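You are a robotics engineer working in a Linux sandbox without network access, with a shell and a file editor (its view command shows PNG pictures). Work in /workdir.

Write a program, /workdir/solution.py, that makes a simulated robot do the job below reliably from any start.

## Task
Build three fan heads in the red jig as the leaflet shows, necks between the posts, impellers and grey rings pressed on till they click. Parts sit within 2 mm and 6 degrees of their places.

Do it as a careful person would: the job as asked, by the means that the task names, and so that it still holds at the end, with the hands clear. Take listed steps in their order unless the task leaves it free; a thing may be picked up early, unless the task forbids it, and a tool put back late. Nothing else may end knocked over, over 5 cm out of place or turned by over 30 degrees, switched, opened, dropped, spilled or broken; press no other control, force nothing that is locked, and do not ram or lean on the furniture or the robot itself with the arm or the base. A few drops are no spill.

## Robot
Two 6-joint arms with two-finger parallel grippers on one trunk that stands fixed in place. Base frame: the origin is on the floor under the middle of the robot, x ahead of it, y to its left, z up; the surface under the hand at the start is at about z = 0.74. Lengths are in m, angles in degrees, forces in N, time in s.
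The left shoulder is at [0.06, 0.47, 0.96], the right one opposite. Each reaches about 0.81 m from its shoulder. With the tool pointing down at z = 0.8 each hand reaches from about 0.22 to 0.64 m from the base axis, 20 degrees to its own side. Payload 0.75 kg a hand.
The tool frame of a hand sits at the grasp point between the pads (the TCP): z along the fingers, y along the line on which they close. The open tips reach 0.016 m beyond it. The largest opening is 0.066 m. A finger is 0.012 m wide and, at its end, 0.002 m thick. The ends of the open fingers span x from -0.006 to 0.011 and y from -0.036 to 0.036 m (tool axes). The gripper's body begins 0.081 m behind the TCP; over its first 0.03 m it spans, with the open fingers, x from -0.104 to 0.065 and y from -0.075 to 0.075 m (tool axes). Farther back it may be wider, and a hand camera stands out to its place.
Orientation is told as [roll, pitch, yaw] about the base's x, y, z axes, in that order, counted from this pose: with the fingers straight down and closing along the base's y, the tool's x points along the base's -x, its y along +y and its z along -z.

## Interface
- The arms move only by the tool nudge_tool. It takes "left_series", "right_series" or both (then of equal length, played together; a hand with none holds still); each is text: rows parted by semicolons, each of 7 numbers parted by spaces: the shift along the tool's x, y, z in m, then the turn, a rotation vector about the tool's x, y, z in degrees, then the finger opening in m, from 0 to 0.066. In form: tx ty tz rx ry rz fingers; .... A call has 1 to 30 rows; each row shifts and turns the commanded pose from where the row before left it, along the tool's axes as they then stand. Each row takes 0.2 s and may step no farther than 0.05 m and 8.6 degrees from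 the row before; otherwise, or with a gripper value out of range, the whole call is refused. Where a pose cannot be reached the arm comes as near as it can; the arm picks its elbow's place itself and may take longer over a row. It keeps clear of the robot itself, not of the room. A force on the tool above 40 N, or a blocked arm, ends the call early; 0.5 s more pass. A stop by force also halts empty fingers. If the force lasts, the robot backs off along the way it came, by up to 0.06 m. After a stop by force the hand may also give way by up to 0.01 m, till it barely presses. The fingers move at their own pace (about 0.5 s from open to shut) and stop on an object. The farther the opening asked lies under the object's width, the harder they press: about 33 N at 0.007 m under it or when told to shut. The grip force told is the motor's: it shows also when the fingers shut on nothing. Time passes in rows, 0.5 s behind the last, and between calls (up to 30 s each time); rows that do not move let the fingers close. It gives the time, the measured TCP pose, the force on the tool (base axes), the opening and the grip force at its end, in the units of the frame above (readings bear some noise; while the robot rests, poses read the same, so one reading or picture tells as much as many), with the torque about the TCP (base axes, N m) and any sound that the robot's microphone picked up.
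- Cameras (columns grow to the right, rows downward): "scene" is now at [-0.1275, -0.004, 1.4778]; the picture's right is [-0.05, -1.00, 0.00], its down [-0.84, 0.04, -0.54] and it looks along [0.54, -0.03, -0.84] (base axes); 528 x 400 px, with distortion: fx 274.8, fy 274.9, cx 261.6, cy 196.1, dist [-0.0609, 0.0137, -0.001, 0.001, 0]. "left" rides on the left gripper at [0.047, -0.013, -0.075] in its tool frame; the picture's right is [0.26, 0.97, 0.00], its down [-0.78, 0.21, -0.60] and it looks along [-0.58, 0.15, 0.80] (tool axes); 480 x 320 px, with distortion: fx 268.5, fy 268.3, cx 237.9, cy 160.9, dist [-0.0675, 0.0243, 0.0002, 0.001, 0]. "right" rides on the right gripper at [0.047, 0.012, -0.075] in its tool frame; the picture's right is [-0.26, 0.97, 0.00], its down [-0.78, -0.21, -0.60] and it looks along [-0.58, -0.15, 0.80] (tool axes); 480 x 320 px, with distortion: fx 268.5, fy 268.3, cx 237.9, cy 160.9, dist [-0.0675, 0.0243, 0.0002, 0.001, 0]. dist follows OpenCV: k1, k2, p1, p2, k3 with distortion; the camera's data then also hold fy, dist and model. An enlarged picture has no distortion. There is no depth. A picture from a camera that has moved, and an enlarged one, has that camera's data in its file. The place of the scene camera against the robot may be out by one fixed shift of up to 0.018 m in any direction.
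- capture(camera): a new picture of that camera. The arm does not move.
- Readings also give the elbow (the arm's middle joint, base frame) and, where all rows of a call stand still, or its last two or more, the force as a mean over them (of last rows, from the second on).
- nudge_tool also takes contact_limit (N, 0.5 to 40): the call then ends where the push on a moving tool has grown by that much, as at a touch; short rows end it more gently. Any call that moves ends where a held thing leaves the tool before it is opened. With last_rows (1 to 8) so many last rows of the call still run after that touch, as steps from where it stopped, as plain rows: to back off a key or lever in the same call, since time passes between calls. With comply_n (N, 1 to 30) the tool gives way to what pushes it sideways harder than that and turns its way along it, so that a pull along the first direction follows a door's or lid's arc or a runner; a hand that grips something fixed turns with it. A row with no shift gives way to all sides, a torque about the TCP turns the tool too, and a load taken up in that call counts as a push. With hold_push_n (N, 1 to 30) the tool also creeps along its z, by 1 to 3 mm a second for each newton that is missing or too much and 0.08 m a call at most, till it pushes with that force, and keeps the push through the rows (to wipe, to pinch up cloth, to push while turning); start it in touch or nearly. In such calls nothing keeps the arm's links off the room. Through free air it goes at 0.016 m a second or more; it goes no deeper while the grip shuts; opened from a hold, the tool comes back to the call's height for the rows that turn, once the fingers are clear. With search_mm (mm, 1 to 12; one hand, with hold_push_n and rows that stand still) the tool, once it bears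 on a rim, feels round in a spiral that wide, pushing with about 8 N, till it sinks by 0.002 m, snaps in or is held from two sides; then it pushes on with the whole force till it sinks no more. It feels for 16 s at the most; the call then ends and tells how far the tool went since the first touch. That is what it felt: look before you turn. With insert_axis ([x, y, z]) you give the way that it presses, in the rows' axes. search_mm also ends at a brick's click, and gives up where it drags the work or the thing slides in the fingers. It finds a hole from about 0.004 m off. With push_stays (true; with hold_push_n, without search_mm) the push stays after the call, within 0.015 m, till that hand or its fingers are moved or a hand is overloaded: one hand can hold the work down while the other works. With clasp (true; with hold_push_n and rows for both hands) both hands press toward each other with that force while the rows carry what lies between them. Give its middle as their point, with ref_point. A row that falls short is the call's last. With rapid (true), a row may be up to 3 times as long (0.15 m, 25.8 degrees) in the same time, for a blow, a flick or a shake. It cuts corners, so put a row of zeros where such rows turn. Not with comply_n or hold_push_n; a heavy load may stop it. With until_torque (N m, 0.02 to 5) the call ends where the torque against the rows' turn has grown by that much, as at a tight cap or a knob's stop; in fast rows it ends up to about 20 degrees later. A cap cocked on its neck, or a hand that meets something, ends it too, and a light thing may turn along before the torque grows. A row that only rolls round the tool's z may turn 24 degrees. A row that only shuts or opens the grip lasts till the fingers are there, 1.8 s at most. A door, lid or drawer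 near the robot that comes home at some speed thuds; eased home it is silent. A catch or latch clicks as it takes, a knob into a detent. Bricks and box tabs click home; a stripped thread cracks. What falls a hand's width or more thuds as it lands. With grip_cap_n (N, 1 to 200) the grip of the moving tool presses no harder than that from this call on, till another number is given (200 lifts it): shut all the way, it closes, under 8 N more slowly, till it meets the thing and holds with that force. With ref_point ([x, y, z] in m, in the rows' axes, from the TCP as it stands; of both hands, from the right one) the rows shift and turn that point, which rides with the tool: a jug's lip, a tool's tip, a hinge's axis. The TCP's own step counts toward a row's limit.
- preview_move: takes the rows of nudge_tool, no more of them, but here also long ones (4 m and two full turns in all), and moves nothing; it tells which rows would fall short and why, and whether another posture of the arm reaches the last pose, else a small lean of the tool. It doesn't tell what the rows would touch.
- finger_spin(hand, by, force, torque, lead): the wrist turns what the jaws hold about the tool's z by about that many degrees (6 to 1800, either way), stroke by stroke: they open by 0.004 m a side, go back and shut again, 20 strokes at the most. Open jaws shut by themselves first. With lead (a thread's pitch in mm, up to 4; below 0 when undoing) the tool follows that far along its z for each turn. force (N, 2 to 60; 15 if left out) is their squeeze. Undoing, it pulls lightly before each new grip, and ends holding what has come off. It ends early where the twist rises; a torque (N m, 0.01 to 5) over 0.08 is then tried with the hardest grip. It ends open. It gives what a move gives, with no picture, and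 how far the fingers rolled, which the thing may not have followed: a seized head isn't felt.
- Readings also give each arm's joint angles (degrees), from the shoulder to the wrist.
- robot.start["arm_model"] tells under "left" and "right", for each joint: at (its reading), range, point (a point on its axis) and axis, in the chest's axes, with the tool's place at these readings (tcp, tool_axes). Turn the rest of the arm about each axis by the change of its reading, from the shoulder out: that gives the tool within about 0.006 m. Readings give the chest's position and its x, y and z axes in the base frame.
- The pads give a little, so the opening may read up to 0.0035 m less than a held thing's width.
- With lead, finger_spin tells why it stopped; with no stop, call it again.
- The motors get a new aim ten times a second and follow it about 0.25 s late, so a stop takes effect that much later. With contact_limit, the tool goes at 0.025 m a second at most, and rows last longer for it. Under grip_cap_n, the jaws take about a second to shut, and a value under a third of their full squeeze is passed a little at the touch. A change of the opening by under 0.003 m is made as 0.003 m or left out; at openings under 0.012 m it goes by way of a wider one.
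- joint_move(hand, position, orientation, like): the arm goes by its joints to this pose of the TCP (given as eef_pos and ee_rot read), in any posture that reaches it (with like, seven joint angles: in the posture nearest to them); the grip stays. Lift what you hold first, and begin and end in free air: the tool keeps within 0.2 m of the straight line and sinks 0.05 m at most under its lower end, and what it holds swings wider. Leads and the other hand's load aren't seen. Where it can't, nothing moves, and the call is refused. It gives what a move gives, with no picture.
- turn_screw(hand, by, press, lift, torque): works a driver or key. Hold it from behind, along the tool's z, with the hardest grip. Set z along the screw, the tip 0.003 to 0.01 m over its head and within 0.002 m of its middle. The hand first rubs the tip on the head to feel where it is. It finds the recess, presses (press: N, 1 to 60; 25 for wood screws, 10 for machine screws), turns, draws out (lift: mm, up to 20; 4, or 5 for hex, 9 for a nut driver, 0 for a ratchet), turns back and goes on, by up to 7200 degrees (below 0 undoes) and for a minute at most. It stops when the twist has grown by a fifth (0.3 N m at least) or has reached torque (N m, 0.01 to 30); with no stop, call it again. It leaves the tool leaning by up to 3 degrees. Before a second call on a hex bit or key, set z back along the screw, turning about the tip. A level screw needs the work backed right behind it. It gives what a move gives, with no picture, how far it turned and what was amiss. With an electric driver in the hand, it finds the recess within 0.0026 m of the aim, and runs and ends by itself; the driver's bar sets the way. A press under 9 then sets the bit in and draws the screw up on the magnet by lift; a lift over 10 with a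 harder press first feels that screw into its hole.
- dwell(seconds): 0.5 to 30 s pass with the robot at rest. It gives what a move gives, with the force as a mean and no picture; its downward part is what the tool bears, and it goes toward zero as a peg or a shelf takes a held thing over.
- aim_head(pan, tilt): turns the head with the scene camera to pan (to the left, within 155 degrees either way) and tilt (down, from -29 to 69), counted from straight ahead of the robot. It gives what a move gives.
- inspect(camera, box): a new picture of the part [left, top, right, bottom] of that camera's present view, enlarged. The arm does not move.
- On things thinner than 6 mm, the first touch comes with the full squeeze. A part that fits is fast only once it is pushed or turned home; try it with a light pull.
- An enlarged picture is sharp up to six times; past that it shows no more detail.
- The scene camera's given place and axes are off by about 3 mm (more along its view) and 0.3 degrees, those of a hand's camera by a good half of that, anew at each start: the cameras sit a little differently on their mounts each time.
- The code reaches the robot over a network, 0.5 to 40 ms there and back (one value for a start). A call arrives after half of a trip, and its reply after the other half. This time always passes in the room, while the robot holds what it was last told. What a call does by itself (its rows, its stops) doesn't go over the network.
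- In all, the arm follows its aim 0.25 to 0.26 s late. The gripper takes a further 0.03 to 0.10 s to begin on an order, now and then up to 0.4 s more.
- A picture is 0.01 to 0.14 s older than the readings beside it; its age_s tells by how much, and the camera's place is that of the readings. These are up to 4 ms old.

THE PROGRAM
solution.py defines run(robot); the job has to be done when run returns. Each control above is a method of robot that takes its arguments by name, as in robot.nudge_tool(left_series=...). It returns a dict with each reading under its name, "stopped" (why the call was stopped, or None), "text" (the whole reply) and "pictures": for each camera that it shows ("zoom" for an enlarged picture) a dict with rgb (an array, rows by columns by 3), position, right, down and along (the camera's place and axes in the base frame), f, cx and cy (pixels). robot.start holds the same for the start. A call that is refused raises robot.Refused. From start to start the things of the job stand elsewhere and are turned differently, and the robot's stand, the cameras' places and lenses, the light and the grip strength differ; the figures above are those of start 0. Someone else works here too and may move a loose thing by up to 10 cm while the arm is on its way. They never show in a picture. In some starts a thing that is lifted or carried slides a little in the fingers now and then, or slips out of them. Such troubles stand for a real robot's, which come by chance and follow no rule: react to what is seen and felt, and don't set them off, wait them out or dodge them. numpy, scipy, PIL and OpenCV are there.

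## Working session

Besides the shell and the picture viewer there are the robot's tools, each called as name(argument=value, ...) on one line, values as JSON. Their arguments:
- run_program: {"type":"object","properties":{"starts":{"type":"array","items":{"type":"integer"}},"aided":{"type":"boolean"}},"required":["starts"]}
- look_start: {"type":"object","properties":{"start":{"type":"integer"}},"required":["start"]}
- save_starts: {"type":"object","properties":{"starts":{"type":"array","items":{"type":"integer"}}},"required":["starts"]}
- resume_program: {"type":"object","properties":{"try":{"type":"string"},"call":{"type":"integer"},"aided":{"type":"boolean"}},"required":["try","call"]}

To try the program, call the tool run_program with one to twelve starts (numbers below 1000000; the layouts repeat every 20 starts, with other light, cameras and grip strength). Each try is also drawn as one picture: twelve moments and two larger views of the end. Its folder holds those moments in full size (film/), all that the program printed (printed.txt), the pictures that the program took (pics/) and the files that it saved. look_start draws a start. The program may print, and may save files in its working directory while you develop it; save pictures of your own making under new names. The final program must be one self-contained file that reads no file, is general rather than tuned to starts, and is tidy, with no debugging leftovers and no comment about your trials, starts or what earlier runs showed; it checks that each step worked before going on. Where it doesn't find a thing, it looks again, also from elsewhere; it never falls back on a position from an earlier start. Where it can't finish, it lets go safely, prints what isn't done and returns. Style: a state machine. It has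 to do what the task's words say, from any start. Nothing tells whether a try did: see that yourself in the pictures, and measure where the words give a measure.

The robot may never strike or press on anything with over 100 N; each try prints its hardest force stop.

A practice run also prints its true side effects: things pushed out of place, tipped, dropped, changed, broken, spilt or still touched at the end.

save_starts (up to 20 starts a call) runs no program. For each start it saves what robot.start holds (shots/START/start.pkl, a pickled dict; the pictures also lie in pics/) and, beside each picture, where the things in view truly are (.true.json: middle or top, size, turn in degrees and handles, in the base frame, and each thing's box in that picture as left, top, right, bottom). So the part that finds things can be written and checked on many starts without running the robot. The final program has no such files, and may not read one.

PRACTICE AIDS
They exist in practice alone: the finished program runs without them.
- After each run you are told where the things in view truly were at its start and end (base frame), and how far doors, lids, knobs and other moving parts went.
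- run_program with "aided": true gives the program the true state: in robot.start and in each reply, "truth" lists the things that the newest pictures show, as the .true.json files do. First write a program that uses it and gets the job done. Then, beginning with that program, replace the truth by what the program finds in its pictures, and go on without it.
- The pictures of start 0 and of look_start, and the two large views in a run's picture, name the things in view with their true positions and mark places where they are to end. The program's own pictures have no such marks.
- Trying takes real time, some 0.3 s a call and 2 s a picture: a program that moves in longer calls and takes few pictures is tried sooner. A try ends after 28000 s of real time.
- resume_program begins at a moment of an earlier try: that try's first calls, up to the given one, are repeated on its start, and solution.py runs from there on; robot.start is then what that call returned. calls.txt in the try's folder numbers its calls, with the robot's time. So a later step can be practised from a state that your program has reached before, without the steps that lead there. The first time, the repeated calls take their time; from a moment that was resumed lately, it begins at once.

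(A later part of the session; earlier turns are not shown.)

```bash
cd /workdir && ls && wc -l src/*.py
```

```text
dev
pics
runs
shots
solution.py
src
start0
  156 src/a_geometry.py
  122 src/b_shapes.py
  216 src/c_vision.py
  197 src/d_arm.py
  141 src/e_bench.py
   81 src/f_plan.py
  479 src/g_job.py
 1392 total
```

```bash
cd /workdir && cat src/g_job.py
```

```text
# ---------------------------------------------------------------- the job

PATIENCE = 90  # states that one part of one head may take
HEAD_AIMS = (0, 45), (12, 40), (-12, 52)
SEARCH_SIZES = {0: 13, 1: 49}  # places to look at, by the number of searches made in vain
FINGERTIPS = Pose(GRIP_POINT)


class Job:
    """The state machine.  Each state is a method that does one step, checks it and returns the next state."""

    def __init__(self, robot):
        self.robot, self.bench = robot, Bench(robot)
        self.arms = [Arm(robot, name) for name in ("left", "right")]
        self.seats, self.wanted = list(range(len(SEATS))), None
        self.spent, self.searches, self.lookouts = Counter(), Counter(), []
        self.arm, self.carry, self.part = self.arms[0], None, None
        self.target, self.hover = None, 0.0  # the axis that the part goes down, and the height to centre it at
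        self.held, self.best_match = None, 0.0  # the part's pose in the tool, and how well it has been seen there

    def run(self):
        state = self.begin
        while state and self.spent[self.wanted] < PATIENCE + 20:
            self.spent[self.wanted] += 1
            try:
                state = self.abandon() if self.spent[self.wanted] == PATIENCE else state()
            except (Stopped, self.robot.Refused) as reason:
                state = self.setback(f"a move was cut short: {reason}", self.recover)
        missing = [f"{kind.name} of head {seat + 1}" for kind, seat in self.bench.missing(range(len(SEATS)))]
        print("Not done: " + ", ".join(missing) if missing else "All three fan heads are built.")

    def setback(self, what, state):
        print(f"{self.wanted[0].name}, head {self.wanted[1] + 1}: {what}" if self.wanted else what)
        return state

    # -- looking

    def gripper(self):
        return gripper_shape(self.arm.width), self.arm.tool

    def surroundings(self):
        return self.bench.things(self.part.pose.p, self.part, 110) + [self.gripper()]

    def sight(self, picture, doubt, enough=0.0, radius=0.0, turn=0.0):
        """Fits the part to a picture, round where it is thought to be."""
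        return fit_anyhow(picture, self.part.kind, self.part.pose, doubt, self.surroundings(), enough, radius, turn)

    def register(self, picture):
        """Corrects the arm's idea of its place by the jig."""
        others = [self.gripper()] + [part.thing for part in self.bench.parts if part is self.part or part.seat is not None]
        fit = Fit(picture, JIG, Pose(), [1.5, 1.5, 1.5, 0.3, 0.3, 0.3], others, radius=3)
        if fit.match > 0.6 and fit.count > 30:
            self.arm.drift = fit.pose.inverse() @ self.arm.drift
            picture.camera = self.arm.tool @ self.arm.mount

    def grips(self):
        """Whether the fingers are shut on something as wide as the part."""
        return self.arm.opening == 0 and abs(self.arm.width + 1.6 - 2 * self.part.kind.grip_radius) < 3.5

    def watch(self, over_jig=True):
        """Measures how the part sits in the fingers and where it is; False if it is not seen there."""
        arm, part = self.arm, self.part
        picture, part.pose = arm.picture(), arm.tool @ self.held
        fit = self.sight(picture, [0.5, 0.5, 0.3, 1, 1, 2], max(0.5, 0.8 * self.best_match))
        if fit.match < 0.4 or not self.grips():
            return False
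        part.pose, self.held = fit.pose, arm.tool.inverse() @ fit.pose
        self.best_match = fit.match
        if over_jig:
            self.register(picture)
            part.pose = arm.tool @ self.held
        return True

    def askew(self):
        """Whether the part has slid too far in the fingers to be fitted as planned."""
        kind = self.part.kind
        planned = self.carry.last_tool.inverse() @ self.carry.goal
        shift = np.linalg.norm(self.held @ (0, 0, kind.grip_height) - GRIP_POINT)
        return shift > 5 or (planned.inverse() @ self.held).tilt > 9

    def accept(self):
        """Notes the part as done if it lies as it should in its seat, and has clicked if it is of that sort."""
        part, kind = self.part, self.part.kind
        home = SEATS[part.seat].raised(kind.seated)
        (x, y, z), turn = part.pose.p - home.p, part.pose.yaw if kind is BARREL else 0
        fits = np.hypot(x, y) < 2 and abs(z) < kind.leeway and max(part.pose.tilt, abs(turn)) < 4
        part.done = fits and (part.clicked or not kind.clicks)
        if part.done:
            part.pose = Pose(home.p + (x, y, 0), rotation(z=part.pose.yaw))
        return part.done

    # -- moving

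    def use(self, arm):
        """Gives the bench to one arm."""
        self.park(*(other for other in self.arms if other is not arm))
        self.arm, arm.drift, arm.trim = arm, Pose(), np.zeros(6)

    def travel(self, goal, arm=None, **options):
        """Moves a hand over whatever is in the way: high when it is empty, low and slowly when it carries."""
        arm, carrying = arm or self.arm, self.held and not arm
        body = gripper_skin(arm.width if carrying else 66)[::2]
        if carrying:
            body = np.vstack([body, self.held @ self.part.kind.outline])
        floor, but, stride = (4.0, self.part, 24) if carrying else (70.0, None, 43)
        arm.follow(arm.route(goal, lambda tool: self.bench.rise(tool @ body, floor, but), stride), rest=1, **options)

    def look_down(self, place, height):
        """Brings a hand's camera over a place, if one can get there."""
        views = [(arm, Pose((*place[:2], height), leaning(arm.bearing(place) + turn, tilt)))
                 for tilt in (36, 48) for turn in (20, -20, 45, -45)
                 for arm in sorted(self.arms, key=lambda arm: arm is not self.arm)]
        for arm, view in views:
            if arm.reaches(view):
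                self.use(arm)
                self.travel(view, opening=66.0)
                return True
        return False

    def park(self, *arms):
        for arm in arms:
            if np.abs(arm.joints - arm.home).max() > 5:
                self.travel(arm.tool_at(arm.home), arm, opening=66.0)

    def bear_down(self, place, push):
        """Pushes the held part down with that many newtons, and steers it toward the place."""
        self.arm.step(self.held, place.raised((self.arm.tool @ self.held).p[2]), push=push, rest=1)

    def let_go(self):
        arm, part = self.arm, self.part
        part.pose, self.held = arm.tool @ self.held, None
        arm.drive(opening=part.kind.opening, rest=2)
        arm.go(arm.tool.raised(15), arm.tool.raised(35), rest=1)

    # -- states: getting ready

    def begin(self):
        """Clears the view and finds the jig."""
        for arm in self.arms:
            arm.jump(arm.home)
        if not any(self.bench.find_jig(*aim) for aim in HEAD_AIMS):
            return self.setback("the jig is not to be seen", self.finish)
        return self.calibrate

    def calibrate(self):
        """Learns how each arm errs from views of the jig and of its own fingers."""
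        for self.arm in self.arms:
            self.arm.base, self.arm.offsets = self.bench.base, np.zeros(6)
            learnt = self.study_jig()
            self.park(self.arm)
            if not learnt:
                self.spent[None] += PATIENCE // 4
                return self.setback(f"the {self.arm.name} hand does not see the jig well", self.begin)
        return self.survey

    def study_jig(self):
        arm, sightings, mounts = self.arm, [], []
        for y, back, height, turn, tilt, opening in ((95, 40, 130, 25, 40, 66), (0, 140, 140, 45, 50, 66), (95, 0, 80, 15, 30, 45),
                                                     (48, 60, 100, 55, 38, 45), (95, 60, 110, -25, 40, 66), (48, 20, 80, -18, 30, 55)):
            above = np.array([0, y * arm.side, height])
            bearing = arm.bearing(above)
            views = (Pose(above - rotation(z=bearing)[:, 0] * distance, leaning(bearing + arm.side * turn, tilt))
                     for distance in range(back, 300, 5))
            view = next(filter(arm.reaches, views), None)
            if view is None:
                continue
            arm.follow(arm.route(view, lambda tool: max(0, 80 - tool.p[2]), 43), opening=opening, rest=2)
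            picture = arm.picture()
            jig = Fit(picture, JIG, Pose(), [25, 25, 15, 4, 4, 4], [self.gripper()], 12 if sightings else 40, slack=4 if sightings else 8)
            fingers = Fit(picture, *self.gripper(), [1.5, 1.5, 1.5, 0.2, 0.2, 0.2], radius=3)
            if fingers.match > 0.6:
                mounts.append(arm.mount.step_to(fingers.pose.inverse() @ picture.camera))
            if jig.match > 0.7:
                sightings.append((arm.joints, jig.pose.inverse() @ picture.camera))
                arm.calibrate(sightings)
        if len(sightings) < 3 or not mounts:
            return False
        arm.mount = arm.mount.moved(np.median(mounts, axis=0))
        arm.calibrate(sightings)
        return True

    def survey(self):
        """Looks over the bench.  A part that turns up after the start may lie at any height, so it is only a hint."""
        bench = self.bench
        self.park(*self.arms)
        found = bench.survey()
        if self.wanted is None:
            bench.parts += found
        self.lookouts = [(part.kind, part.pose.p) for part in found]
        for kind in filter(bench.lacks, LEAFLET_ORDER):
            start = bench.last_seen.get(kind, np.zeros(3))
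            places = start + grid((-770, 771), (-770, 771), 0, 110)
            count = SEARCH_SIZES.get(self.searches[kind], 0)
            self.lookouts += [(kind, place) for place in places[np.argsort(apart(places, start))[:count]]]
            self.searches[kind] += 1
        return self.search

    def search(self):
        """Looks down with a hand at one place after another, for the parts that are lacking."""
        while self.lookouts:
            kind, place = self.lookouts[0]
            if self.bench.lacks(kind) and self.look_down(place, 125):
                stray = self.bench.sight_stray(self.arm.picture(), kind, place, self.gripper())
                if stray:
                    self.part = stray
                    self.bench.parts.append(stray)
                    return self.gauge
            self.lookouts.pop(0)
        return self.choose

    def gauge(self):
        """Measures from three sides how a part lies that has strayed, or that is in doubt."""
        bench, part, views = self.bench, self.part, []
        for way in (0, 120, 240):
            if self.look_down(part.pose.p + rotation(z=way) @ (32, 0, 0), max(85, part.pose.p[2] + part.kind.height + 60)):
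                picture = self.arm.picture()
                self.register(picture)
                views.append((picture, self.surroundings()))
        pose, proof = triangulate(views, part.kind, part.pose) if views else (part.pose, 0.0)
        if part.seat is None:
            credible = pose.p[2] > MAT - 5 and bench.unexplained(part.kind, pose.p, part)
        else:
            credible = pose.p[2] > part.kind.seated - 5
        if credible and proof > 0.45:
            part.pose = pose if pose.tilt > 4 else Pose(pose.p, rotation(z=pose.yaw))
            self.searches[part.kind] = 0
            if part.seat is not None:
                self.accept()
            return self.search
        if not self.lookouts:
            bench.lose(part)
            return self.setback("it is not where it should be", self.survey)
        bench.parts.remove(part)
        bench.mirages.append(part)
        return self.search

    def choose(self):
        """Picks the leaflet's next step, and a part and an arm for it."""
        bench = self.bench
        if not bench.missing(self.seats):
            return self.finish
        self.wanted = kind, seat = bench.missing(self.seats)[0]
        loose = sorted((part for part in bench.parts if part.kind is kind and part.seat is None),
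                       key=lambda part: (part is not self.part, apart(part.pose.p, SEATS[seat].p)))
        parts = [bench.in_seat(seat, kind)] if bench.in_seat(seat, kind) else loose
        self.carry = next(filter(None, (plan_carry(bench, self.arms, part, seat) for part in parts)), None)
        if self.carry is None:
            return self.setback("none is found within reach", self.look_again)
        self.part = self.carry.part
        self.use(self.carry.arm)
        return self.approach

    def look_again(self):
        """Turns the head for another view of the bench."""
        self.spent[self.wanted] += 15
        if self.spent[self.wanted] >= PATIENCE:
            return self.abandon
        self.park(*self.arms)
        first = self.spent[self.wanted] // 16 % len(HEAD_AIMS)
        if not any(self.bench.find_jig(*aim) for aim in HEAD_AIMS[first:] + HEAD_AIMS[:first]):
            return self.setback("the jig is not to be seen", self.finish)
        return self.survey

    # -- states: fetching a part

    def approach(self):
        """Looks at the part from above."""
        part = self.part
        self.travel(self.carry.first_tool.raised(45), opening=66.0)
        picture = self.arm.picture()
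        if part.seat is not None:
            self.register(picture)
        fit = self.sight(picture, [8, 8, 1, 0.5, 0.5, 10], radius=16, turn=180)
        if fit.match < 0.5:
            self.bench.lose(part)
            return self.setback("it is not where it was", self.survey)
        turned = part.kind is BARREL and abs(wrapped(fit.pose.yaw - part.pose.yaw)) > 8
        moved = apart(fit.pose.p, part.pose.p) > 7
        part.pose = fit.pose
        if part.seat is not None and self.accept():
            return self.choose
        return self.choose if moved or turned else self.grasp

    def grasp(self):
        """Brings the fingertips down round the part and shuts them."""
        arm, part, kind = self.arm, self.part, self.part.kind
        clear = kind.height - kind.grip_height + 9
        across = self.carry.first_tool.R[:, 1]
        way = np.r_[unit(UP - across * across[2]), 0, 0, 0]
        arm.go(self.carry.first_tool.moved(clear * way), opening=kind.opening, rest=1)
        fit = self.sight(arm.picture(), [2, 2, 1, 0.5, 0.5, 3], radius=4)
        if fit.match < 0.45:
            return self.approach
        part.pose = fit.pose
        self.carry.origin = part.pose, part.seat
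        goal = (self.carry.first_tool @ FINGERTIPS).moved(-min(part.misses, 3) * way)
        arm.steer(FINGERTIPS, goal.moved(clear * way), 1.5, 4)
        arm.steer(FINGERTIPS, goal.moved(1.5 * way), 2.0, 2.5)
        arm.steer(FINGERTIPS, goal, 1.3, 0.7, 10)
        if np.linalg.norm(arm.error(FINGERTIPS, goal)[:3]) > 2.8 + part.misses:
            return self.setback("the fingers do not get round it", self.gauge)
        arm.drive(opening=0.0, rest=3)
        self.held, self.best_match = arm.tool.inverse() @ part.pose, 0.7
        if not self.grips():
            part.misses += 1
            self.let_go()
            return self.setback("the fingers missed it", self.gauge)
        return self.lift

    def lift(self):
        self.part.seat, self.part.misses, self.arm.trim = None, 0, np.zeros(6)
        self.arm.go(self.arm.tool.raised(25), rest=1)
        if not self.watch(over_jig=False):
            return self.lose_sight
        return self.transport

    def transport(self):
        """Carries the part to a little above its goal."""
        arm, part, carry = self.arm, self.part, self.carry
        if self.askew() and carry.origin[1] is None:
            carry.turn_back()
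        if carry.seat is None:
            self.travel(carry.last_tool.raised(14))
            return self.put_down
        below = self.bench.in_seat(carry.seat, SITS_ON.get(part.kind))
        yaw = 0 if part.kind is BARREL else (carry.last_tool @ self.held).yaw
        self.target = Pose((below.pose if below else carry.goal).p * (1, 1, 0), rotation(z=yaw))
        self.hover = part.kind.entry + 4
        self.travel(self.target.raised(self.hover + 14) @ self.held.inverse())
        return self.align

    def put_down(self):
        """Stands the part on the bench, to be taken up anew."""
        arm, part, carry = self.arm, self.part, self.carry
        self.watch(over_jig=False)
        taken_at = (self.held.inverse() @ GRIP_POINT)[2]
        goal = (carry.last_tool @ FINGERTIPS).raised(taken_at - part.kind.grip_height)
        arm.step(FINGERTIPS, goal.raised(3))
        arm.step(FINGERTIPS, goal, push=2.5)
        self.let_go()
        part.pose = Pose((*part.pose.p[:2], carry.goal.p[2]), rotation(z=part.pose.yaw))
        return self.choose

    # -- states: fitting a part

    def align(self):
        """Centres the part just over what it goes into."""
        arm = self.arm
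        for _ in range(2):
            if not self.watch():
                return self.lose_sight
            if self.askew() and self.carry.origin[1] is None:
                return self.setback("it has slid in the fingers", self.transport)
            arm.steer(self.held, self.target.raised(self.hover), 0.9, 1.5)
        if np.hypot(*arm.error(self.held, self.target)[:2]) > 1.6:
            return self.back_off("the arm does not settle")
        return self.lower

    def lower(self):
        """Lets the part down, a little at a time, till it rests on the one below."""
        arm, part, kind = self.arm, self.part, self.part.kind
        arm.clicks, push = 0, 2
        while push <= 8:
            height = (arm.tool @ self.held).p[2]
            part.seat = self.carry.seat if height < kind.mouth + 10 else None
            arm.step(self.held, self.target.raised(max(kind.seated, height - 6)), push=push, rest=1)
            if not self.watch():
                return self.lose_sight
            if part.pose.p[2] < kind.seated + kind.leeway and part.pose.tilt < 4:
                part.seat = self.carry.seat
                return self.press if kind.clicks and not part.clicked else self.settle
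            if part.pose.p[2] > height - 1.5:
                push += 2 if apart(part.pose.p, self.target.p) < 1.8 else 4
        return self.back_off("it sticks")

    def back_off(self, why):
        """Lifts the part off whatever it has met, for another try."""
        height, self.part.seat = (self.arm.tool @ self.held).p[2], None
        self.hover = np.clip(height + 5, self.part.kind.mouth + 3, self.part.kind.entry + 6)
        self.arm.go(self.arm.tool.raised(max(0, self.hover + 2 - height)), rest=1)
        self.carry.failures += 1
        if self.carry.failures < 4 or self.carry.origin[1] is not None:
            return self.setback(why, self.align)
        below = self.bench.in_seat(self.carry.seat, LEAFLET_ORDER[LEAFLET_ORDER.index(self.part.kind) - 1])
        if below:
            below.done = False
        self.carry.turn_back()
        return self.setback(f"{why}; it is put back", self.transport)

    def press(self):
        """Presses harder and harder till the click."""
        arm, part = self.arm, self.part
        for push in range(9, 34, 3):
            if arm.clicks or np.linalg.norm(arm.force) > 35:
                break
            self.bear_down(self.target, push)
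            if push % 6 == 0 and not arm.clicks:
                if not (self.watch() and part.pose.tilt < 5 and apart(part.pose.p, self.target.p) < 2.5):
                    break
        self.bear_down(self.target, 1)
        part.clicked = arm.clicks > 0
        return self.release

    def settle(self):
        """Presses the part home lightly, and nudges it to the middle of the seat."""
        middle = Pose(SEATS[self.part.seat].p, self.target.R)
        self.bear_down(self.target, 7)
        for _ in range(6):
            self.bear_down(middle, 1)
            if apart((self.arm.tool @ self.held).p, middle.p) < 0.6:
                break
        return self.release

    def release(self):
        self.let_go()
        self.arm.drive(opening=66.0, rest=2)
        return self.verify

    def verify(self):
        """Looks whether the part is home; if it is not, it will be taken up again."""
        picture = self.arm.picture()
        self.register(picture)
        fit = self.sight(picture, [1, 1, 0.5, 1, 1, 3], 0.6)
        if fit.match > 0.45:
            self.part.pose = fit.pose
            if self.accept():
                return self.choose
        return self.setback("it does not look home", self.gauge)

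    # -- states: mishaps and the end

    def lose_sight(self):
        """The part is not seen in the fingers: it is put back if it is still felt there."""
        if not self.grips():
            return self.setback("it slipped out of the fingers", self.recover)
        if self.part.seat is not None:
            return self.release
        self.carry.turn_back()
        return self.setback("it is not seen in the fingers", self.transport)

    def recover(self):
        """Lifts the hand clear after a stop, and goes on from what it then holds."""
        arm, part = self.arm, self.part
        fitting = self.held and part.seat is not None
        if fitting:
            part.clicked |= arm.clicks > 0
            self.let_go()
        for stopped in (arm for arm in self.arms if not arm.in_step):
            stopped.go(stopped.tool.raised(np.clip(120 - stopped.tool.p[2], 0, 15 if fitting else 45)))
            stopped.jump(stopped.command)
        if self.wanted is None:
            return self.begin
        if self.held and self.grips():
            return self.transport
        if self.held:
            part.pose, self.held, seat = arm.tool @ self.held, None, self.carry.seat
            if seat is not None and apart(part.pose.p, SEATS[seat].p) < 12:
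                part.pose, part.seat = SEATS[seat].raised(part.kind.seated), seat
            else:
                self.bench.lose(part)
        self.travel(arm.tool.raised(max(0, 100 - arm.tool.p[2])))
        arm.drive(opening=66.0, rest=3)
        return self.gauge if part in self.bench.parts and not part.done else self.survey

    def abandon(self):
        """Gives up the head in hand, after putting down what the fingers hold."""
        if self.wanted is None:
            return self.finish
        self.seats = [seat for seat in self.seats if seat != self.wanted[1]]
        if not self.held:
            return self.choose
        self.carry.turn_back()
        return self.transport if self.part.seat is None and self.carry.seat is None else self.release

    def finish(self):
        self.park(*self.arms)
        return None
```

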